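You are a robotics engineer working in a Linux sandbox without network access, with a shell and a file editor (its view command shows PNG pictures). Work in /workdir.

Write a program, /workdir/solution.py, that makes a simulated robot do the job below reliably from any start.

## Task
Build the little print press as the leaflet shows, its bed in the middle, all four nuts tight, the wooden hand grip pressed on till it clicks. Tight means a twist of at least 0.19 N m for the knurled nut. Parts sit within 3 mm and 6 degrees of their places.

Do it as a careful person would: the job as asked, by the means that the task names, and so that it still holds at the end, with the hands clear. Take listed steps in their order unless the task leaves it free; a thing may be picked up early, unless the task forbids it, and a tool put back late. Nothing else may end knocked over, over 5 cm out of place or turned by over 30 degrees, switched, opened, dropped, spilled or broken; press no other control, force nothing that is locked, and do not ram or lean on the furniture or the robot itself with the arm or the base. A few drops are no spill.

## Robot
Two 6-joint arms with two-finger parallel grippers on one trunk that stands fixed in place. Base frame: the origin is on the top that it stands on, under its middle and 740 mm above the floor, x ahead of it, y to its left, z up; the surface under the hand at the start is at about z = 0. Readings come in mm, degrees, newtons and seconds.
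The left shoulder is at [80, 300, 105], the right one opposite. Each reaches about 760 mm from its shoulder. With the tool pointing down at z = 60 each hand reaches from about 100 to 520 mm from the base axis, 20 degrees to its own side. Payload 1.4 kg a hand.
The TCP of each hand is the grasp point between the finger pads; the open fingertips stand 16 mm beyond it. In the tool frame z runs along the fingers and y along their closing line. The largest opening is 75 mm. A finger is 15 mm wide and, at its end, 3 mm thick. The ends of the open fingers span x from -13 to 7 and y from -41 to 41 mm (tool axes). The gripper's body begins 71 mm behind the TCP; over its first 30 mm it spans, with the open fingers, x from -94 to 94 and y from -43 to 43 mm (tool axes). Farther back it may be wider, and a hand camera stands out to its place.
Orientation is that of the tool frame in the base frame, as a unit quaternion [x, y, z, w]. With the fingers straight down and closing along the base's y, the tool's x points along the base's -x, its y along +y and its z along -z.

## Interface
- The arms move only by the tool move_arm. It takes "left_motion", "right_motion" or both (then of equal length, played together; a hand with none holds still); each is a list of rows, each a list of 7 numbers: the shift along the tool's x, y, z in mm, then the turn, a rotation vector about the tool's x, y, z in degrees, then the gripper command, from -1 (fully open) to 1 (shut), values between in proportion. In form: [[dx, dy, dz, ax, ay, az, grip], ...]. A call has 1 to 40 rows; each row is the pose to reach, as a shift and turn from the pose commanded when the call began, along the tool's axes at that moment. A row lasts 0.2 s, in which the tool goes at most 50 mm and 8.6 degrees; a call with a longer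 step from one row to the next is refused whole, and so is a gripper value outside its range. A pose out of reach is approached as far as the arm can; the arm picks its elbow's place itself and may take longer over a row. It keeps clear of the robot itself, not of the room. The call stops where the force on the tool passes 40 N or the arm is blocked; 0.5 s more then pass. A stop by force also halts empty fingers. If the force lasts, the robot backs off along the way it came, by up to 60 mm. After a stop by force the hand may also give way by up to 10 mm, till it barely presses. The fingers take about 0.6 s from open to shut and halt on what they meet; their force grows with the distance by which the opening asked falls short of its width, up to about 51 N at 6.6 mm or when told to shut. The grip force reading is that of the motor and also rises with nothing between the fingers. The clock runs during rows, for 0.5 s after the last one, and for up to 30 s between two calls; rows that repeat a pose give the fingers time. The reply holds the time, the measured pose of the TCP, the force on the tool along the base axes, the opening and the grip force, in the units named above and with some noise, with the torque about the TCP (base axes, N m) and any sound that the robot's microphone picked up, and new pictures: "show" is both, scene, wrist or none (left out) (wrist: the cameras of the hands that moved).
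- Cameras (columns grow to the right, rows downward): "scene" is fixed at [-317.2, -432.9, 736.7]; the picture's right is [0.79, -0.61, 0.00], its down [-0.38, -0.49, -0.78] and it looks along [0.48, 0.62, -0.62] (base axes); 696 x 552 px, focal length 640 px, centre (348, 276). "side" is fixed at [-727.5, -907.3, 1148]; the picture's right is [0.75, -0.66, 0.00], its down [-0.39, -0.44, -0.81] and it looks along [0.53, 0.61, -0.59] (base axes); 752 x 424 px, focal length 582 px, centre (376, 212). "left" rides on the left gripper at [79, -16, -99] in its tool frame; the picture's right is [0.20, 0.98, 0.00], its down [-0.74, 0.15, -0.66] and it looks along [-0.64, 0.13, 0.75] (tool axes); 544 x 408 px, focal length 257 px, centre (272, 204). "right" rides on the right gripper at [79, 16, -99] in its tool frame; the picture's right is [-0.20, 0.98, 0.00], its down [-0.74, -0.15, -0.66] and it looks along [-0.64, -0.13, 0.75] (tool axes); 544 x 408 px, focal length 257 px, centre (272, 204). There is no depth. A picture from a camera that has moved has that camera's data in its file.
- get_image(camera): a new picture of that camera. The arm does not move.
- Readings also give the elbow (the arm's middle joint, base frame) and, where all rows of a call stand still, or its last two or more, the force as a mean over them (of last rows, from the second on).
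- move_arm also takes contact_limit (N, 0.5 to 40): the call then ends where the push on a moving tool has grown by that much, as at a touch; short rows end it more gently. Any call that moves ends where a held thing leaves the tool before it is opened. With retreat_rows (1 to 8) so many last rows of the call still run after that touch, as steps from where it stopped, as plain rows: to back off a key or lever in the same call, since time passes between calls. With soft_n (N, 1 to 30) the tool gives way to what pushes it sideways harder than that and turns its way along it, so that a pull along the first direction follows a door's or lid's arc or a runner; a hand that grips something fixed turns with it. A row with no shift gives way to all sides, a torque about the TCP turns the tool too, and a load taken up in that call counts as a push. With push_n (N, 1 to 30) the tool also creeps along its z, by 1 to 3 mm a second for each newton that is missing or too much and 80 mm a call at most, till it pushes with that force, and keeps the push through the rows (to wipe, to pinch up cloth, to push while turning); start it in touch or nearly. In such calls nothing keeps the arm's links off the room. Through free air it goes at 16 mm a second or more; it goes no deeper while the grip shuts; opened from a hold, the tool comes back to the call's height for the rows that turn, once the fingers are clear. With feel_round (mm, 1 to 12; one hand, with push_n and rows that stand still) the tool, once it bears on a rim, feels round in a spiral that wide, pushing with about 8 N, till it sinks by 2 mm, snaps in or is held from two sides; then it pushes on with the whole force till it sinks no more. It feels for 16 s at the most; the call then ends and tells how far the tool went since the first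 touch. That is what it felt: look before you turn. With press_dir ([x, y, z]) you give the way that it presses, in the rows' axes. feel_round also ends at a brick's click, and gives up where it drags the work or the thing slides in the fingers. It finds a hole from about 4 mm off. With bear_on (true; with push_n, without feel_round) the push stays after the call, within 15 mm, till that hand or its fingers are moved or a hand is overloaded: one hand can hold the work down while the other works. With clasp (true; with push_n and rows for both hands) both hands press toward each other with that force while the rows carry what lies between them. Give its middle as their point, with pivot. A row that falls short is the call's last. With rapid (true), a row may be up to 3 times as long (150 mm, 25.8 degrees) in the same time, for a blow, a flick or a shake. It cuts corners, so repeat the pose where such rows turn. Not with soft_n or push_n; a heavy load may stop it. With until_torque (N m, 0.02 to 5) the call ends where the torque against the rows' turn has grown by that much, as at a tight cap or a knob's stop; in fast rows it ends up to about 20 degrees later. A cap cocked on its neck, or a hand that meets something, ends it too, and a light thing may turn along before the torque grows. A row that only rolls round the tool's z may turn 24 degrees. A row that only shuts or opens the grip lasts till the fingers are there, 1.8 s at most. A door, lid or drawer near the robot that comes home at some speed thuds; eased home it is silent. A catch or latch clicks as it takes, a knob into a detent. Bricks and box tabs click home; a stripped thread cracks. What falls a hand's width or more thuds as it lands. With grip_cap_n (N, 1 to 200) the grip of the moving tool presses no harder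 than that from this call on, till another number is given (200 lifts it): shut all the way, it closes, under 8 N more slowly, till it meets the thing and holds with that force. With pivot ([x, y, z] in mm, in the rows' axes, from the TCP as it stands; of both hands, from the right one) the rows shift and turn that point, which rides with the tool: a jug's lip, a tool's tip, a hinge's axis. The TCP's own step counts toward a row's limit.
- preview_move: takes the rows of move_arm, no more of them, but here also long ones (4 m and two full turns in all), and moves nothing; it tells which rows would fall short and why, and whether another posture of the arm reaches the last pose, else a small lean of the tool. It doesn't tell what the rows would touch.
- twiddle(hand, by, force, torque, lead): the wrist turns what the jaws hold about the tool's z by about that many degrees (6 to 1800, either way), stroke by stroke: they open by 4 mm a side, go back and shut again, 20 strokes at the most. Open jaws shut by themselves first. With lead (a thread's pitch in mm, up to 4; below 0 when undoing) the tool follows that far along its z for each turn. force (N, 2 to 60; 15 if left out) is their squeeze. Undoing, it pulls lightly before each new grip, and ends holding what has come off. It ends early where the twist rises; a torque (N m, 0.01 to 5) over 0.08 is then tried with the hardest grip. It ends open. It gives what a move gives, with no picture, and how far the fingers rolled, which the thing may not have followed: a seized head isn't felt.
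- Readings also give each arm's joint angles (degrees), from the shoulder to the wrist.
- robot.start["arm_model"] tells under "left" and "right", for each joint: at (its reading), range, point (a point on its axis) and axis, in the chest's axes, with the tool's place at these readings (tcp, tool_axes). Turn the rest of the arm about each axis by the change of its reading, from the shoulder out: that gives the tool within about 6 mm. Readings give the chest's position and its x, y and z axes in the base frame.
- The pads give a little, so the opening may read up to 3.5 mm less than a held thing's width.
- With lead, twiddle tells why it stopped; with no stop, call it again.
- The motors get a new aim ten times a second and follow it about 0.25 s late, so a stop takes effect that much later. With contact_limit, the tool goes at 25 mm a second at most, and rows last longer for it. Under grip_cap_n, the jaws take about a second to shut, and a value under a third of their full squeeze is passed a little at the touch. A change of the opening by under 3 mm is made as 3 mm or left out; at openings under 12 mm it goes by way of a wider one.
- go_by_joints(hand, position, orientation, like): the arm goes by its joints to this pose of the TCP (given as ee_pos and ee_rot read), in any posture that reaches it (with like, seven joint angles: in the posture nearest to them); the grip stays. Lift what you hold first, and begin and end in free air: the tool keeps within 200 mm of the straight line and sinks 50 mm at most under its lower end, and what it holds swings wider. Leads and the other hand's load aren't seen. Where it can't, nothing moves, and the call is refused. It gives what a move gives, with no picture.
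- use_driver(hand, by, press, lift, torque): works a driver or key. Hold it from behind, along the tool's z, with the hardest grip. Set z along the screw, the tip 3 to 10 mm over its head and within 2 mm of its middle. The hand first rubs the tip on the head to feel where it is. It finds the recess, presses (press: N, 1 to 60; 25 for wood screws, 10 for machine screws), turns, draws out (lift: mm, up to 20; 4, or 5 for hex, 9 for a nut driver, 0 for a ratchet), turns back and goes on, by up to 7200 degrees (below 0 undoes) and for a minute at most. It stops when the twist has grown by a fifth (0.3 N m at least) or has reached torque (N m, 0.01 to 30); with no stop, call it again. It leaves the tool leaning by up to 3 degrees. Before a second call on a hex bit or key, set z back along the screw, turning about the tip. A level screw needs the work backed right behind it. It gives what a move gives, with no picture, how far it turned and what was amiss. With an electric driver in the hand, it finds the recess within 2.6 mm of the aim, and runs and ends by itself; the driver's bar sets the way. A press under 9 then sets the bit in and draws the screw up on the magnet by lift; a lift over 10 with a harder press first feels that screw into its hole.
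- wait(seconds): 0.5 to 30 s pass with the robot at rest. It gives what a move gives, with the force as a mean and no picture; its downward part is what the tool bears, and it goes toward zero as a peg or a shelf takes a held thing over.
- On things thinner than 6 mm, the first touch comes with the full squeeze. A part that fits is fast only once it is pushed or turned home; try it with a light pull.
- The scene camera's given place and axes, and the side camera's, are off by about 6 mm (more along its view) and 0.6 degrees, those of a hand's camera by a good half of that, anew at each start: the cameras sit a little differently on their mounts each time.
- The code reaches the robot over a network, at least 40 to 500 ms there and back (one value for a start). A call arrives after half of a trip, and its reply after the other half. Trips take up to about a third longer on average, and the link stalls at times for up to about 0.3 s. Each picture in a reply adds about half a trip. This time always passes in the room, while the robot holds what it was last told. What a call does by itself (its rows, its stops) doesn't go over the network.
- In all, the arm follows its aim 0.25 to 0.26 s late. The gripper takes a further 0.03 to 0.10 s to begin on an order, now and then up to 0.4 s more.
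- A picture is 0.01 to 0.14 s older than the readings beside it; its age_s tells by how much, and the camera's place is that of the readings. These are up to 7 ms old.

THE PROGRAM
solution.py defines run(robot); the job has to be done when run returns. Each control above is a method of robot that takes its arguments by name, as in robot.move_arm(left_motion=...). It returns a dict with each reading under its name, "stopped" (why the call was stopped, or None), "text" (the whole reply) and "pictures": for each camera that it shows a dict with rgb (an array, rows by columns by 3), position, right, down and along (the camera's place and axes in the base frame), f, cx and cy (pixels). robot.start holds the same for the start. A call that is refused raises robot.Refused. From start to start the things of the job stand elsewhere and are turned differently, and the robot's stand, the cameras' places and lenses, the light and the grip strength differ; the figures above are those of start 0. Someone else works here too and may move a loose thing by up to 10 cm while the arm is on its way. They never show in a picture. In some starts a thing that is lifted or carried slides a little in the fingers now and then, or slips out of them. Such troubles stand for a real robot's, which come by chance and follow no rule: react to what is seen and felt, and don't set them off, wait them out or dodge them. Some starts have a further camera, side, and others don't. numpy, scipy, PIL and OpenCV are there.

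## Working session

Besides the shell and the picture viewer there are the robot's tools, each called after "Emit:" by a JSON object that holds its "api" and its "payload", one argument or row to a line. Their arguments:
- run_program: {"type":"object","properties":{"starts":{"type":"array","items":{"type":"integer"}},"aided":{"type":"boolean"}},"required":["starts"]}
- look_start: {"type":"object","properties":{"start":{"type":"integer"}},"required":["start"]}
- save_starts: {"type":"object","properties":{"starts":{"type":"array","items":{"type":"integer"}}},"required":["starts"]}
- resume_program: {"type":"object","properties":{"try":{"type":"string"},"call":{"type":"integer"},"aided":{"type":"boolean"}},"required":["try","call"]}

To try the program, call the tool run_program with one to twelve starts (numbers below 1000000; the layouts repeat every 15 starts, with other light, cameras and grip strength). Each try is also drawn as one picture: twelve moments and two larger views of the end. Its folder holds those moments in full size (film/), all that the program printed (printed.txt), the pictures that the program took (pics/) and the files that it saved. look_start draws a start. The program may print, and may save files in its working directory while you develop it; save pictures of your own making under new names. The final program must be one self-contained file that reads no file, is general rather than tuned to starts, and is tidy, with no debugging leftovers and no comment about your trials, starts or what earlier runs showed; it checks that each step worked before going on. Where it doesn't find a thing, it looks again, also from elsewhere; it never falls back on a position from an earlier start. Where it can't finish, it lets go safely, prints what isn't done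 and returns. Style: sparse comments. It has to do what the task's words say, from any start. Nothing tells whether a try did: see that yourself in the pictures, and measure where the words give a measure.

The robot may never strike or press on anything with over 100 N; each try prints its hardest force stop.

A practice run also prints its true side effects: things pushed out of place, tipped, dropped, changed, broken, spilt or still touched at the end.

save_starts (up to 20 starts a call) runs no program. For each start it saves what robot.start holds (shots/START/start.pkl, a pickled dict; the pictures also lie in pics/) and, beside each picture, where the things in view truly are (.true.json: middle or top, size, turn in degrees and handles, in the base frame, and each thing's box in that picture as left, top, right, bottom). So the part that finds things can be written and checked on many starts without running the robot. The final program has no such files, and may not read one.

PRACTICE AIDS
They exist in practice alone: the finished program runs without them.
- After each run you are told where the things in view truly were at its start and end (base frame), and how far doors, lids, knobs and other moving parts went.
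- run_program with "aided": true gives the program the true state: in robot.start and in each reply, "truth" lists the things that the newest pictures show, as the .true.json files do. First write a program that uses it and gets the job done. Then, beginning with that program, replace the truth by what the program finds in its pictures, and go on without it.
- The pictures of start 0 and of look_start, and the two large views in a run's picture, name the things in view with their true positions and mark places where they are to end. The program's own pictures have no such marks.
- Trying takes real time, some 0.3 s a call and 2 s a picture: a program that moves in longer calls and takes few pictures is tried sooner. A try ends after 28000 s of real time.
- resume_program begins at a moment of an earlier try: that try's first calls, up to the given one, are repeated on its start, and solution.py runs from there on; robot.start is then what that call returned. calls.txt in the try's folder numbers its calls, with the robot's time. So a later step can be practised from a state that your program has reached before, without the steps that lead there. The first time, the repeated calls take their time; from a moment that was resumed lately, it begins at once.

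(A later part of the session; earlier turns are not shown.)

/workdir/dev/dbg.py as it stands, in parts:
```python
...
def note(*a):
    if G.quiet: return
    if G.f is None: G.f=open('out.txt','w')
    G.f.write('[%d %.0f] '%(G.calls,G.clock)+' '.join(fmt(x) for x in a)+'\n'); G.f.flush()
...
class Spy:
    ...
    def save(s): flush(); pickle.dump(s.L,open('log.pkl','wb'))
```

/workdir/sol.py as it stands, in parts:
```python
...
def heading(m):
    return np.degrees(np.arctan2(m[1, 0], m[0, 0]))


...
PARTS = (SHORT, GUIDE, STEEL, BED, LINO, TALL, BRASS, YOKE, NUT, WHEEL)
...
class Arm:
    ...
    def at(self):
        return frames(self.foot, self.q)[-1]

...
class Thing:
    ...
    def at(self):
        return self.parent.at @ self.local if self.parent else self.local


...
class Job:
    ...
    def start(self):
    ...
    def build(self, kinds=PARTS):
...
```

```bash
cd /workdir; cat src/e_arm.py src/f_scene.py
```

```text
# ---------------------------------------------------------------- moving an arm

class Trouble(Exception):
    """A step did not work out."""


# What is unknown of an arm: joint offsets, give under weight, passing errors (degrees), the camera's seat.
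ARM_DOUBT = np.r_[np.full(6, 2.2), 0.2, 0.25, 0.8, 0.8, np.full(6, 0.25), 0.4, 0.4, 0.4, np.radians([0.3, 0.3, 0.3])]
PASSING = slice(10, 16)


class Arm:
    """One arm. Poses are true ones unless called read: the errors between them are learnt from pictures."""

    def __init__(self, robot, side, errors):
        self.robot, self.side, self.errors = robot, side, errors
        self.sign = 1 if side == "left" else -1
        self.foot = np.add(robot.start["chest position"], (60, 300 * self.sign, 0))
        self.take(robot.start)
        self.sent, self.opening, self.load, self.last_seen = self.read, OPEN, None, self.read_q
        self.seat = inv(self.read) @ View(robot.start["pictures"][side]).camera

    def take(self, reply):
        def reading(name):
            return reply[f"{self.side}_{name}"]
        self.read = pose(Rotation.from_quat(reading("ee_rot")).as_matrix(), reading("ee_pos"))
        self.read_q, self.gap = joints(self.foot, self.read), reading("finger_gap")
        self.force, self.moment = np.array(reading("force")), np.array(reading("moment"))

    def error_terms(self, q):
        return np.c_[np.eye(6), np.eye(6)[:, 1:5] * gravity_load(frames(self.foot, q)), np.eye(6)]

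    @property
    def q(self):
        return self.read_q + self.error_terms(self.read_q) @ self.errors[:16]

    @property
    def at(self):
        return frames(self.foot, self.q)[-1]

    @property
    def mount(self):
        return self.seat @ exp6(self.errors[16:])

    def leeway(self, tools):
        return leeway(self.foot, joints(self.foot, tools) - (self.q - self.read_q))

    def as_read(self, q):
        read = q
        for _ in range(2):
            read = q - self.error_terms(read) @ self.errors[:16]
        return frames(self.foot, read)[-1]

    def hand(self, gap=None):
        balls = hand_balls(self.sign, self.gap if gap is None else gap)
        return np.vstack([balls, placed(self.load.local, self.load.kind.hull)]) if self.load else balls

    def body(self, q):
        """The arm as an obstacle for the other one."""
        chain, shape = frames(self.foot, q), Shape()
        hand = np.vstack([housing_balls(self.sign), [(-42, 0, -65, 68), (-8, 28, -15, 36), (-8, -28, -15, 36)]])
        upper = placed(chain[1], np.array([(0, 0, 65, 42), (0, 0, 130, 38)]))
        for *centre, radius in np.vstack([upper, link_balls(chain), placed(chain[-1], hand)]):
            shape.solid(centre, (radius,) * 3, 2)
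        return shape

    def play(self, reads, mm=45.0, degrees=8.0, free=True, **options):
        """Go through these read poses. Tells whether the arm got to the end without a stop."""
        path = []
        for read in reads:
            path += between(path[-1] if path else self.sent, read, mm, degrees)
        while path:
            chunk, path = path[:40], path[40:]
            moves = [log6(inv(self.sent) @ read) for read in chunk]
            rows = [np.r_[x[:3], np.degrees(x[3:]), 1 - 2 * self.opening / OPEN].tolist() for x in moves]
            reply = self.robot.move_arm(**{f"{self.side}_motion": rows}, **options)
            self.take(reply)
            if reply["stopped"] or "out of reach" in reply["text"]:
                note("  stop", self.side, reply["stopped"], self.force, [t for t in reply["text"].split("\n") if "reach" in t])  #D
                self.sent = self.read
                return False
            self.sent = chunk[-1]
        if free:
            # Part of what the arm fell short by will last: allow for it in the next move.
            short = log6(inv(self.sent) @ self.read)
            self.sent = self.sent @ exp6(short * np.repeat((np.clip(np.linalg.norm(short[:3]) / 3, 0.45, 0.9), 0.45), 3))
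        return True

    def line(self, tool, mm=12.0, degrees=4.0, **options):
        steps = between(self.at, tool, 25, 10)
        return self.play([self.as_read(joints(self.foot, step)) for step in steps], mm, degrees, **options)

    def follow(self, stops, pace=1.0):
        """Go through these joint angles, easing in and out of each."""
        reads = []
        for a, b in zip(stops, stops[1:]):
            if np.any(a != b):
                mm, degrees = apart(frames(self.foot, a)[-1], frames(self.foot, b)[-1])
                n = int(max(mm / 27, degrees / 5.5, np.abs(b - a).max() / 6) / pace) + 2
                reads += [self.as_read(a + (b - a) * (3 - 2 * t) * t * t) for t in np.arange(1, n + 1) / n]
        return self.play(reads)

    def settle(self, tool, tolerance, way=UP, points=((0, 0, 16),), tries=5):
        """Nudge the arm till these points of the tool lie true, above all across the given way."""
        for _ in range(tries + 1):
            off = carry(self.at, points) - carry(tool, points)
            miss = np.linalg.norm(off - 0.6 * np.outer(off @ way, way), axis=1).max()
            if miss < tolerance or _ == tries:
                return miss
            self.line(tool)

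    def fingers(self, opening, **options):
        self.opening = opening
        self.play([self.sent] * 2, free=False, **options)

    def rest(self):
        self.take(self.robot.wait(seconds=0.5))

    def picture(self):
        self.rest()
        view = View(self.robot.get_image(camera=self.side)["pictures"][self.side])
        return view

    def calibrate(self):
        """Find the camera's true seat from the outline of the open fingers."""
        doubt = adjoint(self.seat) @ spread((2, 2, 4), 0.12) @ adjoint(self.seat).T
        fit = Fit(self.picture(), finger_outline(), inv(self.seat), doubt)
        note("calibrate", self.side, fit.quality, log6(self.seat @ fit.seen)[:3])  #D
        if fit.quality > 0.65:
            self.seat = inv(fit.seen)
        return fit.quality > 0.65

    def mask(self, view):
        """Rule out the hand's own parts in its picture."""
        back = inv(self.mount)
        for side in (1, -1):
            for pair in zip(FINGER, FINGER[1:]):
                view.cover(carry(back, [(x, side * (self.gap / 2 + y), z) for z, front, rear, thick in pair
                                        for x in (front, rear) for y in (0, thick + 1)]), 3)
        view.cover(carry(back, [(x, y, z) for x in (10, -93) for y in (-52, 52) for z in (-61, -90)]), 4)


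# ---------------------------------------------------------------- knowing where things are

class Thing:
    """A thing on the table (no parent), on the base or in a hand; local is its pose there."""

    def __init__(self, kind, local):
        self.kind, self.local, self.parent = kind, local, None
        self.sure, self.done = True, False

    @property
    def at(self):
        return self.parent.at @ self.local if self.parent else self.local


def leaflet_pose(x, y, yaw):
    return flat(x, y, 0, yaw) @ turn(1, 30)


class Leaflet:
    """Finds the standing leaflet by letting every picture vote for its outline."""

    def __init__(self):
        places = itertools.product(range(390, 620, 10), range(-330, 331, 15), range(-24, 25, 4))
        self.poses = np.array([leaflet_pose(*place) for place in places], np.float32)
        self.votes = np.zeros(len(self.poses))
        rim = [((0, y, z), (0, 0, way)) for y in np.linspace(-190, 190, 9) for z, way in ((0, 1), (301, -1))]
        rim += [((0, side * 210, z), (0, -side, 0)) for z in np.linspace(25, 270, 6) for side in (1, -1)]
        self.points = np.float32([[np.add(p, np.multiply(way, side * d)) for p, way in rim for d in (7, 16)] for side in (1, -1)])

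    def vote(self, view, free):
        seen = np.float32(inv(view.camera)) @ self.poses
        paint = np.where(free, view.paint("paper"), np.nan).astype(np.float32)
        inside, outside = (cv2.remap(paint, np.float32(view.project(p @ seen[:, :3, :3].transpose(0, 2, 1) + seen[:, None, :3, 3])),
                                     None, cv2.INTER_NEAREST, borderValue=np.nan) for p in self.points)
        self.votes += np.nansum(inside - outside, 1)

    def obstacles(self):
        return [(LEAFLET, self.poses[self.votes.argmax()].astype(float))] if self.votes.max() > 12 else []


class Scene:
    """The things found so far, and one Kalman filter for the errors of both arms and the base's pose."""

    def __init__(self, robot):
        self.robot = robot
        self.state = np.zeros(2 * len(ARM_DOUBT) + 6)
        self.doubt = np.diag(np.r_[ARM_DOUBT, ARM_DOUBT, np.zeros(6)] ** 2)
        self.slots = {side: np.arange(len(ARM_DOUBT)) + i * len(ARM_DOUBT) for i, side in enumerate(("left", "right"))}
        self.arms = [Arm(robot, side, self.state[slot[0]:slot[-1] + 1]) for side, slot in self.slots.items()]
        self.things, self.base, self.leaflet = [], None, Leaflet()
        self.fixtures = [(trunk_shape([arm.foot for arm in self.arms]), np.eye(4))]

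    def other(self, arm):
        return self.arms[arm is self.arms[0]]

    def of(self, kind):
        return [thing for thing in self.things if thing.kind is kind]

    def missing(self):
        return [kind for kind in (BASE,) + PARTS if sum(thing.sure for thing in self.of(kind)) < kind.count]

    def room(self, arm, skip=(), parked=False):
        other = self.other(arm)
        obstacles = [(thing.kind.shape, thing.at) for thing in self.things if thing not in skip and thing is not arm.load]
        obstacles += self.fixtures + self.leaflet.obstacles() + [(other.body(park_joints(other) if parked else other.q), np.eye(4))]
        # Beyond the things the table may end at a wall.
        return Room(arm, obstacles, max([415] + [thing.at[1, 3] + 125 for thing in self.things if thing.parent is None]))

    def cover(self, view, shape, at, margin):
        for centre, half in zip(shape.centres, shape.halves):
            view.cover(carry(inv(view.camera) @ at, centre + half * np.array(list(itertools.product((1, -1), repeat=3)))), margin)

    def glance(self, picture):
        """Use a fixed camera's picture to find the leaflet."""
        view = View(picture)
        for arm in self.arms:
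            self.cover(view, arm.body(arm.q), np.eye(4), 1)
        self.leaflet.vote(view, view.free > 0)

    def look(self, arm):
        view = arm.picture()
        keep = np.exp(-np.linalg.norm(arm.read_q - arm.last_seen) / 30 - 0.01)
        passing = self.slots[arm.side][PASSING]
        self.state[passing] *= keep
        self.doubt[passing] *= keep
        self.doubt[:, passing] *= keep
        self.doubt[passing, passing] += (1 - keep ** 2) * ARM_DOUBT[PASSING] ** 2
        arm.last_seen = arm.read_q
        view.camera = arm.at @ arm.mount
        arm.mask(view)
        self.cover(view, self.other(arm).body(self.other(arm).q), np.eye(4), 1)
        note_view(view, arm)  #D
        return view

    def slopes(self, arm, view, thing, at):
        """How the filter's state moves a thing in the picture, in the thing's own axes."""
        slopes, slot = np.zeros((6, len(self.state))), self.slots[arm.side]
        from_camera = -adjoint(inv(at) @ view.camera)
        slopes[:, slot[16:]] = from_camera
        if thing is None or thing.parent is not arm:
            tool_slopes = jacobian(frames(arm.foot, arm.q)) @ arm.error_terms(arm.read_q)
            slopes[:, slot[:16]] = from_camera @ adjoint(inv(arm.mount)) @ tool_slopes
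        if thing and self.base in (thing, thing.parent):
            slopes[:, -6:] = adjoint(inv(at) @ self.base.at)
        return slopes

    def occluders(self, view, thing):
        back = inv(view.camera)
        near = [t for t in self.things if t is not thing and t.sure and (thing is None or apart(t.at, thing.at)[0] < 200)]
        return [(t.kind.shape, back @ t.at) for t in near]

    def learn(self, arm, view, thing, fit, own):
        """Share out what a fit tells between the filter and the thing, whose own doubt is given."""
        slopes, size = self.slopes(arm, view, thing, thing.at), thing.kind.size
        ray = inv(fit.seen)[:3, 3]
        far = np.linalg.norm(ray)
        noise = np.linalg.inv(fit.info + np.linalg.inv(spread(300, 300))) + spread(far / 1300, far / size / 8)
        noise[:3, :3] += np.outer(ray, ray) * (0.25 * far / view.f / size) ** 2
        surprise = log6(inv(thing.at) @ view.camera @ fit.seen)
        weights = np.linalg.inv(slopes @ self.doubt @ slopes.T + own + noise)
        strain = surprise @ weights @ surprise
        note("   learn", thing.kind.name, "d", surprise[:3], np.degrees(surprise[3:]), "strain %.1f" % strain)  #D
        if strain > 60:
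            return False
        gain = self.doubt @ slopes.T @ weights
        self.state += gain @ surprise
        self.doubt -= gain @ slopes @ self.doubt
        self.doubt = (self.doubt + self.doubt.T) / 2
        thing.local = thing.local @ exp6(own @ weights @ surprise)
        if self.base:
            self.base.local = self.base.local @ exp6(self.state[-6:])
            self.state[-6:] = 0
        view.camera = arm.at @ arm.mount
        return True

    def measure(self, arm, view, thing, own, least=0.55):
        """Fit a thing where it is expected. Tells whether it was there."""
        if thing is self.base:
            self.doubt[-6:, -6:] += own
            own = np.zeros((6, 6))
        slopes = self.slopes(arm, view, thing, thing.at)
        doubt = slopes @ self.doubt @ slopes.T + own + spread(0.4, 0.4)
        fit = Fit(view, thing.kind.shape, inv(view.camera) @ thing.at, doubt, self.occluders(view, thing))
        note_fit("measure", thing.kind, fit)  #D
        good = fit.quality > least and (fit.colour > 0.15 or thing.parent is not None or thing is self.base)
        return good and self.learn(arm, view, thing, fit, own)

    def in_view(self, view, thing):
        seen = inv(view.camera) @ thing.at
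        if not 0 < seen[2, 3] < np.linalg.norm(seen[:3, 3]) < 250 + 2 * thing.kind.size:
            return False
        return Outline(view, thing.kind.shape, seen, self.occluders(view, thing)).share > (0.5 if thing is self.base else 0.8)

    def scan(self, arm, view, things):
        """Check these loose things if the picture shows them, then search it for what is missing."""
        for thing in sorted(things, key=lambda t: -t.kind.size):
            if thing.parent is None and self.in_view(view, thing):
                thing.sure = self.measure(arm, view, thing, lying_doubt(thing.kind, 2.5, 3))
        for kind in self.missing():
            self.search(arm, view, kind)

    def search(self, arm, view, kind):
        free = view.free.copy()
        for shape, at in [(t.kind.shape, t.at) for t in self.things if t.sure] + self.leaflet.obstacles() + self.fixtures[:1]:
            self.cover(view, shape, at, 1)
        mask, view.free = np.uint8(view.paint(kind.shape.colour) > 0.45) * view.free, free
        mask = cv2.morphologyEx(mask, cv2.MORPH_OPEN, np.ones((2, 2)))
        mask = cv2.morphologyEx(mask, cv2.MORPH_CLOSE, np.ones((13, 13) if kind is BASE else (3, 3)))
        count, labels, stats, _ = cv2.connectedComponentsWithStats(mask)
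        for label in 1 + np.argsort(-stats[1:, cv2.CC_STAT_AREA])[:12]:
            if stats[label, cv2.CC_STAT_AREA] > 40 and kind in self.missing():
                fits = [self.fit_anew(arm, view, kind, at) for at in guesses(view, kind, np.argwhere(labels == label)[:, ::-1])]
                fit = max(fits, key=lambda f: f.quality + 0.3 * f.colour, default=None)
                if fit and fit.quality > 0.66 and fit.colour > 0.3 and fit.share > (0.5 if kind is BASE else 0.75):
                    self.adopt(arm, view, kind, fit)

    def fit_anew(self, arm, view, kind, at):
        slopes, ray = self.slopes(arm, view, None, at), (inv(at) @ view.camera)[:3, 3]
        doubt = spread(2 + kind.size / 25, (1, 1, 7))
        doubt[3:, 3:] += (slopes @ self.doubt @ slopes.T)[3:, 3:]
        doubt[:3, :3] += np.outer(ray, ray) * 0.035 ** 2
        fit = Fit(view, kind.shape, inv(view.camera) @ at, doubt, self.occluders(view, None))
        note_fit("anew", kind, fit)  #D
        return fit

    def adopt(self, arm, view, kind, fit):
        """Take a new find for a thing that had gone astray, or else for one not seen before."""
        at = view.camera @ fit.seen
        level = min(kind.levels, key=lambda z: abs(z - at[2, 3]))
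        thing = Thing(kind, flat(*at[:2, 3], level, heading(at)))
        if any(t.sure and t.kind.shape.distance(carry(inv(t.at) @ thing.at, kind.core)).min() < -4 for t in self.things):
            return
        own = lying_doubt(kind, 30, 20)
        if kind is BASE:
            old, self.base = self.base, thing
            self.doubt[-6:], self.doubt[:, -6:] = 0, 0
            self.doubt[-6:, -6:], own = own, np.zeros((6, 6))
        if not self.learn(arm, view, thing, fit, own):
            self.base = old if kind is BASE else self.base
            return
        astray = min((t for t in self.of(kind) if not t.sure), key=lambda t: apart(t.at, thing.at)[0], default=None)
        if astray:
            astray.local, astray.parent, astray.sure = thing.local, None, True
            self.base = astray if kind is BASE else self.base
        else:
            self.things.append(thing)
            if kind.stand and level == kind.levels[0]:
                self.fixtures.append((kind.stand, flat(*thing.at[:2, 3], 0, heading(thing.at))))
        note("found", kind.name, thing.at[:3, 3], heading(thing.at), "again" if astray else "")  #D


def lying_doubt(kind, mm, degrees):
    """The doubt about a thing that lies level, maybe on a stand."""
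    return spread((mm, mm, 4 if len(kind.levels) > 1 else 0.2), (1.5 if kind.rolls else 0.2, 0.2, degrees))


def guesses(view, kind, pixels):
    """Poses at which a thing of this kind would make a patch like this one."""
    level, patch = kind.levels[0], np.cov(pixels.T) + 0.3 * np.eye(2)
    middle = view.on_level(pixels.mean(0), level + kind.core[:, 2].mean())
    if np.linalg.norm(middle - view.camera[:3, 3]) > 300 + 2 * kind.size:
        return []
    options = []
    for yaw in (0,) if kind is NUT else range(0, 180, 6):
        at = flat(*middle[:2], level, yaw)
        model = np.cov(view.project(carry(inv(view.camera) @ at, kind.core)).T)
        ratios = np.log(np.linalg.eigvals(np.linalg.solve(model, patch)).real)
        options.append((np.hypot(ratios.mean(), 1.5 * np.ptp(ratios)), yaw, at))
    options.sort(key=lambda option: option[0])
    best = options[:1]
    if kind in (BASE, WHEEL):
        for option in options:
            if all(abs(wrap(option[1] - yaw, 180)) > 20 for _, yaw, _ in best) and len(best) < (6 if kind is BASE else 2):
                best.append(option)
    flips = (0, 180) if kind in (BRASS, WHEEL) else (0,)
    return [at @ turn(2, flip) for _, _, at in best for flip in flips] if best[0][0] < 1.6 else []


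def park_joints(arm):
    return np.array([8.0 * arm.sign, -25, 12, 78, 0, 0])
```

```bash
cd /workdir; cat src/g_plan.py src/h_job.py
```

```text
# ---------------------------------------------------------------- choosing grips and views

STANDOFF, LIFT, PLAY = 70.0, 36.0, 7.0


def way_in(kind, seat):
    """The direction (base axes) from which a part comes to its seat, and from how far."""
    if kind is WHEEL:
        return seat[:3, 0], kind.entry + 22
    return UP, POST_TOP + 17 - seat[2, 3] - kind.shape.bounds()[0][2]


class Reach:
    """The ways in which an arm can hold a part at one place; moves are the steps to and from it."""

    def __init__(self, arm, kind, at, room, moves, opening, grips):
        self.arm, self.kind, self.at, self.room, self.hand = arm, kind, at, room, hand_balls(arm.sign, opening)
        tools = at @ np.array([m for m, _ in kind.turns]) @ np.array(grips)[:, None]
        self.paths = np.stack([before @ tools @ after for before, after in moves], 2)
        spare = arm.leeway(self.paths).min(2)
        self.costs = np.where(spare > 3, np.maximum(0, 12 - spare) / 5 + [cost for _, cost in kind.turns], np.inf)
        self.bounds, self.checked = self.costs.min(1), {}

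    def cost(self, g, t):
        if (g, t) not in self.checked:
            least = np.inf if np.isfinite(self.costs[g, t]) else 0
            for q in joints(self.arm.foot, self.paths[g, t]):
                if least > 1.3:
                    least = min(least, self.room.clearance(q, self.hand))
            self.checked[g, t] = self.costs[g, t] + max(0, 6 - least) / 2.5 if least > 1.3 else np.inf
        return self.checked[g, t]

    def best(self, g):
        """The cost of grip g here, and the part's turn that goes with it."""
        best = np.inf, None
        for t in np.argsort(self.costs[g]):
            if self.costs[g, t] < best[0] and self.cost(g, t) < best[0]:
                best = self.cost(g, t), self.kind.turns[t][0]
        self.bounds[g] = best[0]
        return best


def on_table(arm, kind, at, room, grips=None):
    same = np.eye(4)
    moves = [(same, shift(z=-d)) for d in (0, 18, 42, STANDOFF)] + [(shift(z=d), same) for d in (LIFT / 2, LIFT)]
    return Reach(arm, kind, at, room, moves, min(OPEN, kind.width + 2 * PLAY), grips or [grip for _, grip in kind.grips])


def on_press(arm, kind, base, seat, room, grips=None):
    way, rise = way_in(kind, seat)
    moves = [(shift(*(base.at[:3, :3] @ way * d)), np.eye(4)) for d in np.linspace(0, rise, int(rise / 22) + 2)]
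    reach = Reach(arm, kind, base.at @ seat, room, moves, kind.width + 7, grips or [grip for _, grip in kind.grips])
    reach.seat = seat
    return reach


Move = collections.namedtuple("Move", "cost grip source take goal put")


def best_move(pairs, limit=np.inf):
    """The cheapest way from a source to a goal, among these pairs of reaches."""
    best = None
    options = [(kind_cost + a.bounds[g] + b.bounds[g], i, g) for i, (a, b) in enumerate(pairs)
               for g, (kind_cost, _) in enumerate(a.kind.grips)]
    for bound, i, g in sorted(options):
        if bound >= limit:
            break
        (source, goal), (cost, grip) = pairs[i], pairs[i][0].kind.grips[g]
        put_cost, put = goal.best(g)
        if cost + put_cost + source.bounds[g] < limit:
            take_cost, take = source.best(g)
            if cost + put_cost + take_cost < limit:
                limit = cost + put_cost + take_cost
                best = Move(limit, grip, source, take, goal, put)
    return best


def free_places(scene, thing):
    """Poses on bare table, the roomiest ones near the middle first."""
    kind, room = thing.kind, scene.room(scene.arms[0], [thing], parked=True)
    middle = np.array([260, np.clip((scene.base.at[1, 3] + thing.at[1, 3]) / 4, -120, 120)])
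    spots = sorted(itertools.product(range(100, 460, 30), range(-420, 421, 30)), key=lambda p: np.linalg.norm(p - middle))
    for x, y in spots:
        for yaw in (0,) if kind is NUT else RNG.permutation(np.arange(0, 360, 30))[:5]:
            at = flat(x, y, kind.levels[-1], yaw)
            if room.gap_to(placed(at, kind.hull[::3])) > 18 and room.gap_to(np.array([(x, y, 10, 20.0)])) > 10:
                yield at


def plan(scene, things, seats):
    """The next move for one of these things: to a seat if possible, else to a place that leads on to one."""
    kind = things[0].kind
    goals = {arm: [on_press(arm, kind, scene.base, seat, scene.room(arm, things, parked=True)) for seat in seats]
             for arm in scene.arms}
    rooms = {(arm, thing): scene.room(arm, [thing], parked=True) for arm in scene.arms for thing in things}
    sources = {key: on_table(key[0], kind, key[1].at, room) for key, room in rooms.items()}
    for (arm, thing), source in sources.items():
        source.thing = thing
    best = best_move([(source, goal) for source in sources.values() for goal in goals[source.arm]])
    limit = best.cost - 3 if best else np.inf
    for thing in things:
        for count, at in enumerate(free_places(scene, thing)):
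            if limit < 1.5 or count > (40 if best else 400):
                break
            there = [on_table(arm, kind, at, rooms[arm, thing]) for arm in scene.arms]
            onward = best_move([(reach, goal) for reach in there for goal in goals[reach.arm]], limit)
            first = onward and best_move([(sources[reach.arm, thing], reach) for reach in there], limit - onward.cost)
            if first:
                best, limit = first, first.cost + onward.cost - 0.3
    return best


class Survey:
    """Chooses postures that show the parts of the table that have not been seen lately."""

    def __init__(self, scene):
        self.scene = scene
        cells = np.array([(x, y, 8.0) for x in range(-90, 640, 30) for y in range(-750, 840, 30)])
        reach = np.min([np.linalg.norm((cells - arm.foot)[:, :2], axis=1) for arm in scene.arms], 0)
        self.cells = cells[(reach > 70) & (reach < 560) & (np.hypot(cells[:, 0], cells[:, 1]) > 75)]
        self.wanted, self.postures = np.ones(len(self.cells)), {}
        for arm in scene.arms:
            qs = RNG.uniform((-85, -40, -25, 40, -40, -105), (85, 20, 60, 82, 40, 105), (2500, 6))
            tools = np.array([frames(arm.foot, q)[-1] for q in qs])
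            keep = (tools[:, 2, 3] > 165) & (tools[:, 2, 3] < 290) & (tools[:, 2, 2] < -0.75)
            self.postures[arm] = qs[keep], tools[keep]

    @staticmethod
    def shown(cameras, points, far):
        """Whether points lie in the clear upper part of a hand camera's picture."""
        p = (points - cameras[..., None, :3, 3]) @ cameras[..., :3, :3]
        depth = np.maximum(p[..., 2], 1)
        return (np.abs(p[..., 0]) < 0.85 * depth) & (p[..., 1] > -0.62 * depth) & (p[..., 1] < -0.2 * depth) \
            & (np.linalg.norm(p, axis=-1) < far)

    def views(self, points, weights, far, arms):
        """Postures that show these points, the best first."""
        options = []
        for arm in arms:
            qs, tools = self.postures[arm]
            gains = self.shown(tools @ arm.mount, points, far) @ weights
            scores = gains * RNG.uniform(0.9, 1, len(qs)) / (1 + np.abs(qs - arm.q).max(1) / 400)
            options += [(scores[i], arm, qs[i]) for i in np.argsort(-scores)[:150] if gains[i] > 0]
        rooms = {arm: self.scene.room(arm, parked=True) for arm in arms}
        for _, arm, q in sorted(options, key=lambda option: -option[0]):
            if rooms[arm].clearance(q, arm.hand(OPEN)) > 18:
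                yield arm, q

    def next_view(self):
        things = self.scene.things
        known = np.array([t.at[:3, 3] for t in things if t.sure] or [(280, 0, 0)])
        weights = np.exp(-(np.linalg.norm(self.cells - np.median(known, 0), axis=1) / 480) ** 2)
        for thing in things:
            if not thing.sure:
                weights += 8 * np.exp(-(np.linalg.norm(self.cells - thing.at[:3, 3], axis=1) / 110) ** 2)
        for shape, at in self.scene.leaflet.obstacles():
            weights *= shape.distance(carry(inv(at), self.cells)) > 0
        return next(self.views(self.cells, weights * self.wanted, 350, self.scene.arms), None)

    def mark(self, view):
        shown = self.shown(view.camera, self.cells, 360)
        clear = view.shows(carry(inv(view.camera), self.cells))
        self.wanted[shown] *= np.where(clear[shown], 0.12, 0.5)


# ---------------------------------------------------------------- the job

class Job:
    def __init__(self, robot):
        self.robot, self.scene = robot, Scene(robot)
        self.survey = Survey(self.scene)
        self.seats = {kind: list(kind.seats) for kind in PARTS}

    # -- getting about

    def travel(self, arm, goal):
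        """Take the arm to these joint angles on a clear way, with the other arm parked."""
        other = self.scene.other(arm)
        if np.abs(other.q - park_joints(other)).max() > 8:
            self.drive(other, park_joints(other))
        self.drive(arm, goal)

    def drive(self, arm, goal):
        for _ in range(3):
            stops = self.scene.room(arm).route(arm.q, goal, arm.hand(max(arm.gap, arm.opening)))
            if stops is None:
                raise Trouble("no clear way for the arm")
            if arm.follow(stops):
                return
            self.check_hold(arm)
            arm.line(shift(z=15) @ arm.at)
        raise Trouble("the arm was stopped on its way")

    def check_hold(self, arm):
        if arm.load and not -5 < arm.gap - arm.load.kind.width < 4:
            thing, arm.load = arm.load, None
            thing.local, thing.parent, thing.sure = flat(*thing.at[:2, 3], thing.kind.levels[-1], heading(thing.at)), None, False
            self.survey.wanted[:] = 1
            raise Trouble(f"the {thing.kind.name} is not in the hand")

    def start(self):
        for name, picture in self.robot.start["pictures"].items():
            if name not in ("left", "right"):
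                self.scene.glance(picture)
        for arm in self.scene.arms:
            if not arm.calibrate():
                arm.follow([arm.q, park_joints(arm)])
                arm.calibrate()
            if np.abs(arm.q - park_joints(arm)).max() > 8:
                arm.follow([arm.q, park_joints(arm)])
        self.explore(lambda: not self.scene.missing(), 16)

    def explore(self, enough, limit):
        scene = self.scene
        for _ in range(limit):
            choice = None if enough() else self.survey.next_view()
            if choice is None:
                break
            arm, q = choice
            arm.opening = OPEN
            self.travel(arm, q)
            view = scene.look(arm)
            scene.leaflet.vote(view, view.free > 0)
            scene.scan(arm, view, scene.things)
            self.survey.mark(view)

    # -- picking and placing

    def pick(self, move):
        """Take the thing as planned. Tells False where it has to be planned anew."""
        scene, arm, thing, kind = self.scene, move.source.arm, move.source.thing, move.source.kind
        planned = thing.at
        arm.opening = OPEN
        self.travel(arm, joints(arm.foot, planned @ move.take @ move.grip @ shift(z=-STANDOFF)))
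        view = scene.look(arm)
        thing.sure = scene.measure(arm, view, thing, lying_doubt(kind, 4, 4))
        scene.scan(arm, view, [t for t in scene.things if t is not thing and apart(t.at, planned)[0] < 110 + t.kind.size / 2])
        if not thing.sure or apart(thing.at, planned)[0] > 15:
            self.survey.wanted[:] = 1
            return False
        reach = on_table(arm, kind, thing.at, scene.room(arm, [thing]), [move.grip])
        turns = [apart(thing.at @ m, planned @ move.take)[1] for m, _ in kind.turns]
        if min(turns) > 15 or not np.isfinite(reach.cost(0, np.argmin(turns))):
            return False
        thing.local = thing.local @ kind.turns[np.argmin(turns)][0]
        tool = thing.at @ move.grip
        arm.opening = min(OPEN, kind.width + 2 * PLAY)
        arm.line(tool @ shift(z=-30))
        arm.settle(tool @ shift(z=-30), 1.5, tool[:3, 2], tries=2)
        if not arm.line(tool, 8, contact_limit=8):
            arm.line(tool @ shift(z=-STANDOFF))
            raise Trouble(f"the fingers met something on the way to the {kind.name}")
        arm.settle(tool, 0.8, tool[:3, 0], tries=2)
        arm.fingers(0)
        note("grip", kind.name, "gap", arm.gap, "off", log6(inv(tool) @ arm.at)[:3])  #D
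        if not -5 < arm.gap - kind.width < 4:
            arm.fingers(min(OPEN, kind.width + 2 * PLAY))
            arm.line(tool @ shift(z=-STANDOFF))
            raise Trouble(f"the fingers missed the {kind.name}")
        held = inv(arm.at) @ thing.at
        thing.local, thing.parent, arm.load = shift(held[0, 3], 0, held[2, 3]) @ pose(move.grip[:3, :3].T), arm, thing
        arm.line(shift(z=LIFT) @ arm.at, 8)
        self.check_hold(arm)
        return True

    def sight(self, arm, base=True):
        """Measure the held thing, and the base with it."""
        scene, thing = self.scene, arm.load
        view = scene.look(arm)
        self.check_hold(arm)
        if base and not any(scene.measure(arm, view, scene.base, lying_doubt(BASE, *d), 0.45) for d in ((0.3, 0.15), (8, 4))):
            raise Trouble("the base is not where it was")
        if not any(scene.measure(arm, view, thing, spread((d, 0.3, d), (0.4, 1.3 * d, 0.4))) for d in (2, 7)):
            raise Trouble(f"the {thing.kind.name} cannot be made out in the hand")

    def let_go(self, arm, parent):
        thing, arm.load = arm.load, None
        thing.local, thing.parent = inv(parent.at) @ thing.at if parent else thing.at, parent
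        arm.fingers(min(OPEN, thing.kind.width + 7))
        return thing

    def put_down(self, arm, at):
        thing = arm.load
        self.travel(arm, joints(arm.foot, shift(z=LIFT) @ at @ inv(thing.local)))
        self.sight(arm, base=False)
        tool = at @ inv(thing.local)
        arm.line(shift(z=8) @ tool)
        arm.settle(shift(z=8) @ tool, 2, tries=1)
        arm.line(shift(z=-4) @ tool, 2, contact_limit=4, free=False)
        self.let_go(arm, None)
        thing.local = flat(*thing.at[:2, 3], at[2, 3], heading(thing.at))
        arm.fingers(min(OPEN, thing.kind.width + 2 * PLAY))
        arm.line(arm.at @ shift(z=-STANDOFF))

    def insert(self, arm, seat):
        """Bring the held part onto its guides and along them. Returns the tool pose for a distance from the seat."""
        base, thing, kind = self.scene.base, arm.load, arm.load.kind
        way, rise = way_in(kind, seat)

        def tool(distance):
            return base.at @ shift(*(way * distance)) @ seat @ inv(thing.local)

        def distance():
            return (inv(base.at) @ thing.at - seat)[:3, 3] @ way

        self.travel(arm, joints(arm.foot, tool(rise)))
        self.sight(arm)
        room = self.scene.room(arm)
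        if not np.isfinite(on_press(arm, kind, base, seat, room, [inv(thing.local)]).cost(0, 0)):
            note("grip no longer fits", thing.local)  #D
        ends = carry(thing.local, [(side * min(kind.size / 2, 45) * (kind not in (NUT, WHEEL)), 0, 0) for side in (1, -1)])
        if rise > kind.entry + 25:
            arm.settle(tool(rise), 2, tries=2)
        arm.line(tool(kind.entry + 5))
        for attempt in range(8):
            if attempt % 2 == 0:
                self.sight(arm)
            miss = arm.settle(tool(kind.entry + 2.5), 0.7, base.at[:3, :3] @ way, ends)
            depth = max(0, kind.entry - 6)
            through = arm.line(tool(depth), 2, contact_limit=5, free=False)
            note("peck", kind.name, "miss", miss, "through", through, "dist", distance(), "aim", depth, arm.force)  #D
            self.check_hold(arm)
            if distance() < depth + 2:
                return tool, distance
            arm.line(tool(kind.entry + 4), 4, free=False)
        raise Trouble(f"the {kind.name} does not go onto its guides")

    def seat(self, arm, seat):
        scene, kind = self.scene, arm.load.kind
        tool, distance = self.insert(arm, seat)
        if distance() > 8:
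            arm.line(tool(5), 5, contact_limit=10, free=False)
        arm.line(tool(-1.5), 2, contact_limit=4, free=False)
        note("down", kind.name, distance(), arm.force)  #D
        thing = self.let_go(arm, scene.base)
        thing.local = seat
        arm.line(shift(z=way_in(kind, seat)[1]) @ arm.at, 10)
        self.inspect(arm, thing, seat)

    def inspect(self, arm, thing, seat):
        scene = self.scene
        arm.fingers(OPEN)
        view = scene.look(arm)
        scene.measure(arm, view, scene.base, lying_doubt(BASE, 0.5, 0.3), 0.45)
        found = scene.measure(arm, view, thing, spread(1.5, 1))
        note("inspect", thing.kind.name, found, log6(inv(seat) @ thing.local)[:3], np.degrees(log6(inv(seat) @ thing.local)[3:]))  #D

    def fit_one(self, kind):
        scene = self.scene

        def loose():
            return [thing for thing in scene.of(kind) if thing.sure and not thing.done]

        self.explore(lambda: loose() and scene.base and scene.base.sure, 14)
        if not loose() or not scene.base:
            raise Trouble(f"no {kind.name if scene.base else BASE.name} found")
        move = plan(scene, loose(), self.seats[kind])
        if move is None:
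            raise Trouble(f"no way to take the {kind.name} to its place")
        arm, thing = move.source.arm, move.source.thing
        note("PLAN", kind.name, arm.side, "cost", move.cost, "from", thing.at[:3, 3], "to", move.goal.at[:3, 3], "grip", move.grip[:3, 3], np.degrees(np.arccos(-move.grip[2, 2])) * np.sign(-move.grip[2, 0]), hasattr(move.goal, "seat"))  #D
        if not self.pick(move):
            return
        if not hasattr(move.goal, "seat"):
            return self.put_down(arm, move.goal.at @ move.put)
        self.seat(arm, move.goal.seat @ move.put)
        thing.done = True
        self.seats[kind] = [seat for seat in self.seats[kind] if seat is not move.goal.seat]

    def build(self, kinds=PARTS):
        for kind in kinds:
            for attempt in range(6 + 5 * kind.count):
                if sum(thing.done for thing in self.scene.of(kind)) == kind.count:
                    break
                try:
                    self.fit_one(kind)
                except Trouble as trouble:
                    note("TROUBLE", trouble)  #D
                    if any(arm.load for arm in self.scene.arms):
                        raise
            else:
                raise Trouble(f"the {kind.name} could not be fitted")
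```

```bash
cd /workdir; cat dev/dbg.py dev/fake.py dev/build.sh dev/truth.py dev/sheet.py dev/show.py; cat solution.py; ls runs shots | head -80
```

```text
import numpy as np, cv2, os, time, pickle
np.set_printoptions(precision=2,suppress=True,linewidth=200)
class G: f=None; n=0; view=None; img=None; quiet=False; calls=0; clock=0; save=True; t0=time.time(); fits=[]
def fmt(a):
    if isinstance(a,(float,np.floating)): return '%.2f'%a
    return str(a)
def note(*a):
    if G.quiet: return
    if G.f is None: G.f=open('out.txt','w')
    G.f.write('[%d %.0f] '%(G.calls,G.clock)+' '.join(fmt(x) for x in a)+'\n'); G.f.flush()
def flush():
    if G.img is not None and G.save:
        os.makedirs('views',exist_ok=True); cv2.imwrite('views/%03d.jpg'%G.n,G.img[::-1,::-1],[1,92]); G.img=None
def note_view(view,arm):
    flush(); G.n+=1; G.view=view
    im=(255*(view.rgb[:,:,::-1]/255.)**.8).astype('u1'); G.img=cv2.resize(im,None,fx=2,fy=2,interpolation=cv2.INTER_CUBIC)
    note('view',G.n,arm.side,'tcp',arm.at[:3,3],'gap',arm.gap,'q',arm.read_q.round())
def note_fit(tag,kind,fit):
    import sol
    at=fit.view.camera@fit.seen
    G.fits.append((tag,kind.name,fit.quality,fit.colour,fit.share,at))
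    note('  ',tag,kind.name,'q %.2f c %.2f s %.2f'%(fit.quality,fit.colour,fit.share),at[:3,3].round(1),'yaw %.1f'%sol.heading(at),'far %.0f'%np.linalg.norm(fit.seen[:3,3]))
    if G.img is not None and (tag!='anew' or fit.quality>.55):
        col=(0,255,0) if fit.quality>.62 else (255,0,255)
        for q in sol.Outline(fit.view,fit.shape,fit.seen,fit.others).uv: cv2.circle(G.img,tuple(np.int32(np.round(((q+.5)*2-.5)*16))),9,col,-1,cv2.LINE_AA,4)
class Spy:
    def __init__(s,robot): s.r=robot; s.start=robot.start; s.Refused=robot.Refused; s.L=[('start',{},robot.start)]
    def __getattr__(s,name):
        def call(**k):
            r=getattr(s.r,name)(**k); G.calls+=1; G.clock=r.get('clock',G.clock); s.L.append((name,k,r))
            snd=[l for l in r['text'].split('\n') if 'sound' in l or 'hear' in l or 'microphone' in l]
            if snd: note('SOUND',snd)
            return r
        return call
    def save(s): flush(); pickle.dump(s.L,open('log.pkl','wb'))
# planner-only check of all layouts, with true places
import sys; sys.path[:0]=['/workdir','/workdir/dev']
import sol,dbg,pickle,time
from sol import *
from truth import truth
dbg.G.quiet=True
NAME={'press base':BASE,'short bearing block':SHORT,'tall bearing block':TALL,'yoke':YOKE,'plain steel roller':STEEL,'brass drive roller':BRASS,'white guide roller':GUIDE,'press bed':BED,'lino block':LINO,'knurled nut':NUT}
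def setup(s):
    class R: start=pickle.load(open(f'/workdir/shots/{s}/start.pkl','rb'))
    job=Job(R); sc=job.scene
    for c in ('scene','side'): sc.glance(R.start['pictures'][c])
    for t in truth(s):
        k=NAME[t['name']]; x,y,z=t['centre']; yaw=t['yaw']+(0 if k is BASE else 90)
        if k in(STEEL,BRASS,GUIDE): yaw=-90 if z>15 else -90+RNG.normal(0,12)
        else: z=t['foot_top_z'][0]
        if k is BRASS: y+=9.5; br=(x,y)
        th=Thing(k,flat(x,y,z,yaw)); sc.things.append(th)
        if k.stand: sc.fixtures.append((k.stand,flat(x,y,0,yaw)))
        if k is BASE: sc.base=th
    sc.things.append(Thing(WHEEL,flat(br[0]-44,br[1]-155,35,-90))); sc.fixtures.append((WHEEL.stand,flat(br[0]-44,br[1]-155,0,-90)))
    while len(sc.of(NUT))<4: sc.things.append(Thing(NUT,flat(br[0]+190,br[1]-140-40*len(sc.of(NUT)),0,0)))
    for a in sc.arms: a.read_q=park_joints(a)
    return job
def pitch(g): return np.degrees(np.arccos(-g[2,2]))*np.sign(-g[2,0])
if __name__=='__main__':
  for s in map(int,sys.argv[1:]):
    job=setup(s); sc=job.scene; out=[]; t0=time.time()
    for kind in PARTS:
        n=0
        while sum(t.done for t in sc.of(kind))<kind.count and n<kind.count*3:
            n+=1; m=plan(sc,[t for t in sc.of(kind) if not t.done],job.seats[kind])
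            if m is None:
                out.append(kind.name[:5]+':NONE')
                for t,se in zip([t for t in sc.of(kind) if not t.done],job.seats[kind]): t.local,t.parent,t.done=se,sc.base,True
                break
            arm,th=m.source.arm,m.source.thing; seat=hasattr(m.goal,'seat')
            q0=joints(arm.foot,th.at@m.take@m.grip@shift(z=-STANDOFF)); r0=sc.room(arm).route(park_joints(arm),q0,arm.hand(75))
            q1=joints(arm.foot,shift(z=LIFT)@th.at@m.take@m.grip)
            th.local,th.parent,arm.load=inv(m.grip),arm,th
            way,rise=way_in(kind,m.goal.seat) if seat else (UP,LIFT)
            q2=joints(arm.foot,shift(*(sc.base.at[:3,:3]@way*rise))@m.goal.at@m.put@m.grip); r1=sc.room(arm).route(q1,q2,arm.hand(kind.width)); arm.load=None
            if seat:
                th.local,th.parent,th.done=m.goal.seat,sc.base,True
                job.seats[kind]=[x for x in job.seats[kind] if x is not m.goal.seat]
                if kind is BRASS: job.seats[WHEEL]=[x for x in WHEEL.seats if x[0,0]*m.goal.seat[0,0]>0]
            else: th.local,th.parent=m.goal.at,None
            out.append(f"{kind.name[:4]}{arm.side[0].upper()}{'' if seat else '>T'} {m.cost:.1f}/{pitch(m.grip):.0f}"+('!r0' if r0 is None else '')+('!r1' if r1 is None else ''))
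    print(s,'%.0fs'%(time.time()-t0),' | '.join(out),flush=True)
cd /workdir; cat src/*.py > sol.py; printf '\nfrom dbg import note, note_view, note_fit\n' >> sol.py
cat src/*.py | grep -v '#D$' > final.py
import json,glob
def truth(s):
    T={}
    for f in glob.glob(f'/workdir/shots/{s}/pics/*.true.json'):
        for t in json.load(open(f))['things']:
            T[(t['name'],tuple(t['centre']) if 'centre' in t else str(t))]=t
    return [T[k] for k in sorted(T)]
import cv2,numpy as np,sys
def sheet(imgs,cols,out,scale=1.0):
    h=max(i.shape[0] for i in imgs); w=max(i.shape[1] for i in imgs)
    rows=(len(imgs)+cols-1)//cols
    S=np.zeros((rows*h,cols*w,3),np.uint8)
    for k,i in enumerate(imgs):
        r,c=divmod(k,cols); S[r*h:r*h+i.shape[0],c*w:c*w+i.shape[1]]=i
    if scale!=1: S=cv2.resize(S,None,fx=scale,fy=scale,interpolation=cv2.INTER_AREA if scale<1 else cv2.INTER_CUBIC)
    cv2.imwrite(out,S)
import pickle,sys,cv2,numpy as np
sys.path.insert(0,'/workdir/dev')
from sheet import sheet
def pics(run):
    L=pickle.load(open(f'/workdir/runs/{run}/log.pkl','rb')); out=[]
    for tag,r in L:
        for c,p in r.get('pictures',{}).items(): out.append((tag,c,p,r))
    return out
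def bgr(p,flip=True):
    im=p['rgb'][:,:,::-1]
    return np.ascontiguousarray(im[::-1,::-1] if flip else im)
def lab(im,t):
    im=im.copy(); cv2.putText(im,str(t),(5,18),0,.6,(0,255,0),2); return im
def zoom(p,box,s,gamma=1.0,grid=20):
    u0,v0,u1,v1=box
    im=p['rgb'][v0:v1,u0:u1,::-1]
    im=(255*(im/255.)**gamma).astype('u1')
    im=cv2.resize(im,None,fx=s,fy=s,interpolation=cv2.INTER_CUBIC)
    if grid:
        for u in range(-(-u0//grid)*grid,u1,grid):
            cv2.line(im,(int((u-u0)*s),0),(int((u-u0)*s),6),(0,255,0),1); cv2.putText(im,str(u),(int((u-u0)*s)-10,18),0,.4,(0,255,0),1)
        for v in range(-(-v0//grid)*grid,v1,grid):
            cv2.line(im,(0,int((v-v0)*s)),(6,int((v-v0)*s)),(0,255,0),1); cv2.putText(im,str(v),(8,int((v-v0)*s)+4),0,.4,(0,255,0),1)
    return im
import sys; sys.path[:0]=['/workdir','/workdir/dev']
import pickle
from sol import *
def tool(r,side): return pose(Rotation.from_quat(r[side+'_ee_rot']).as_matrix(),r[side+'_ee_pos'])
def run(robot):
    side='right'; foot=np.array([60,-300,105.]); L=[]
    S={'sent':tool(robot.start,side)}
    def send(P,tag):
        rows=[[float(v) for v in np.r_[x[:3],np.degrees(x[3:]),-1]] for x in (log6(inv(S['sent'])@p) for p in P)]
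        r=robot.move_arm(right_motion=rows); S['sent']=P[-1]
        L.append((tag,P[-1],r)); return r
    G=shift(300,-150,170)@pointing(25,20)
    send(between(S['sent'],G,20,5)+[G,G],'go')
    q0,m=joints(foot,G); print(q0,m)
    sc=np.array([1,1,1,2.5,2.5,2.5])*.06
    q=q0.copy()
    for n,d in ((12,1),(20,-1),(16,1)):
        for i in range(n):
            q=q+d*sc; send([frames(foot,q)[-1]],'step')
    for i in range(3): L.append(('wait',S['sent'],robot.wait(seconds=2)))
    rng=np.random.default_rng(1)
    for i in range(40):
        q=q0+sc*rng.normal(0,7,6); P=frames(foot,q)[-1]; send([P]*(1 if i<20 else 3),'rand')
    for i in range(4):
        for z in (20,10,5,3,1,-1,-10):
            P=shift(0,0,z)@G; send(between(S['sent'],P,10,5),'down')
    pickle.dump(L,open('log.pkl','wb'))
runs:
002_start3
003_start3
004_start3
005_start13
006_start13
007_start13
010_start1

shots:
0
1
10
11
12
13
14
15
16
17
18
19
2
20
21
22
23
24
25
26
27
28
29
3
30
31
32
33
34
35
36
37
38
39
4
40
41
42
43
44
45
46
47
48
49
5
50
51
52
53
54
6
7
8
9
```

View /workdir/start0/pics/000_scene.png

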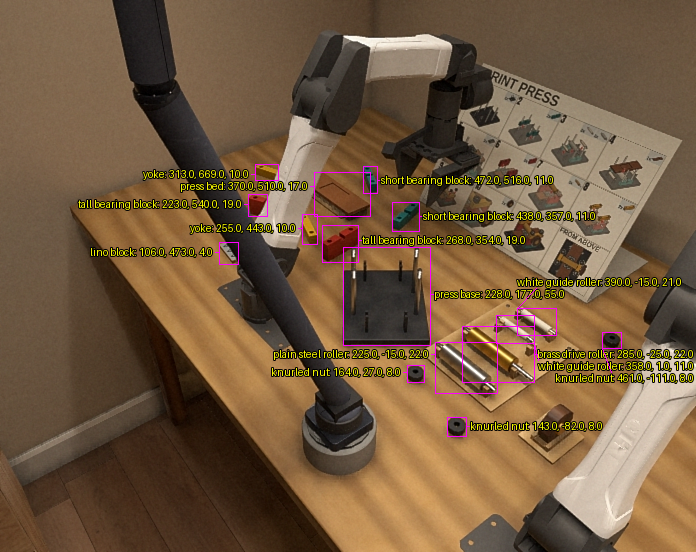

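```bash
cd /workdir; cat > solution.py <<'E'
import sys; sys.path[:0]=['/workdir','/workdir/dev']
import traceback, dbg
from sol import *
def run(robot):
    spy=dbg.Spy(robot)
    try:
        job=Job(spy); job.start()
        for t in job.scene.things: dbg.note('THING',t.kind.name,t.at[:3,3],heading(t.at),t.sure)
        job.build(PARTS[:8])
    except Exception:
        dbg.note(traceback.format_exc()); print(traceback.format_exc()[-300:])
    finally: spy.save()
E
sh dev/build.sh; python -c "import sys; sys.path[:0]=['dev']; import sol"
```

```text
(no output)
```

Emit:
{"api": "run_program", "payload": {
  "starts": [0]
}}

```text
start 0: the program ran to its end; ended at 237 s after 129 calls; force stops 0; side effects: none; picture: runs/011_start0/film.png
truly, at the start (base frame, mm): press base middle [228.0, 177.0, 55.0], turned -38.0 degrees; short bearing block middle [472.0, 516.0, 11.0], turned -27.0 degrees; short bearing block middle [438.0, 357.0, 11.0], turned 109.0 degrees; tall bearing block middle [223.0, 540.0, 19.0], turned 27.0 degrees; tall bearing block middle [268.0, 354.0, 19.0], turned 97.0 degrees; yoke middle [313.0, 669.0, 10.0], turned -159.0 degrees; yoke middle [255.0, 443.0, 10.0], turned -19.0 degrees; plain steel roller middle [225.0, -15.0, 22.0], turned 90.0 degrees; brass drive roller middle [285.0, -25.0, 22.0], turned 90.0 degrees; white guide roller middle [358.0, 1.0, 11.0], turned 54.0 degrees; white guide roller middle [390.0, -15.0, 21.0], turned 90.0 degrees; press bed middle [370.0, 510.0, 17.0], turned 0.0 degrees; lino block middle [106.0, 473.0, 4.0], turned -6.0 degrees; knurled nut middle [143.0, -82.0, 8.0], turned 162.0 degrees; knurled nut middle [461.0, -111.0, 8.0], turned -164.0 degrees; knurled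 nut middle [164.0, 27.0, 8.0], turned -164.0 degrees
truly, at the end (base frame, mm): press base middle [228.0, 177.0, 55.0], turned -38.0 degrees; short bearing block middle [187.0, 209.0, 25.0], turned -37.0 degrees; short bearing block middle [270.0, 146.0, 25.0], turned -38.0 degrees; tall bearing block middle [223.0, 540.0, 19.0], turned 27.0 degrees; tall bearing block middle [268.0, 354.0, 19.0], turned 97.0 degrees; yoke middle [313.0, 669.0, 10.0], turned -159.0 degrees; yoke middle [255.0, 443.0, 10.0], turned -19.0 degrees; plain steel roller middle [225.0, -15.0, 22.0], turned 90.0 degrees; brass drive roller middle [285.0, -25.0, 22.0], turned 90.0 degrees; white guide roller middle [358.0, 1.0, 11.0], turned 54.0 degrees; white guide roller middle [390.0, -15.0, 21.0], turned 90.0 degrees; press bed middle [370.0, 510.0, 17.0], turned 0.0 degrees; lino block middle [106.0, 473.0, 4.0], turned -6.0 degrees; knurled nut middle [600.0, -161.0, 8.0], turned -23.0 degrees; knurled nut middle [143.0, -82.0, 8.0], turned 162.0 degrees; knurled nut middle [461.0, -111.0, 8.0], turned -164.0 degrees
Traceback (most recent call last):
  File "solution.py", line 9, in run
    job.build(PARTS[:8])
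    ~~~~~~~~~^^^^^^^^^^^
  File "/workdir/sol.py", line 1476, in build
    raise Trouble(f"the {kind.name} could not be fitted")
sol.Trouble: the white guide roller could not be fitted
```

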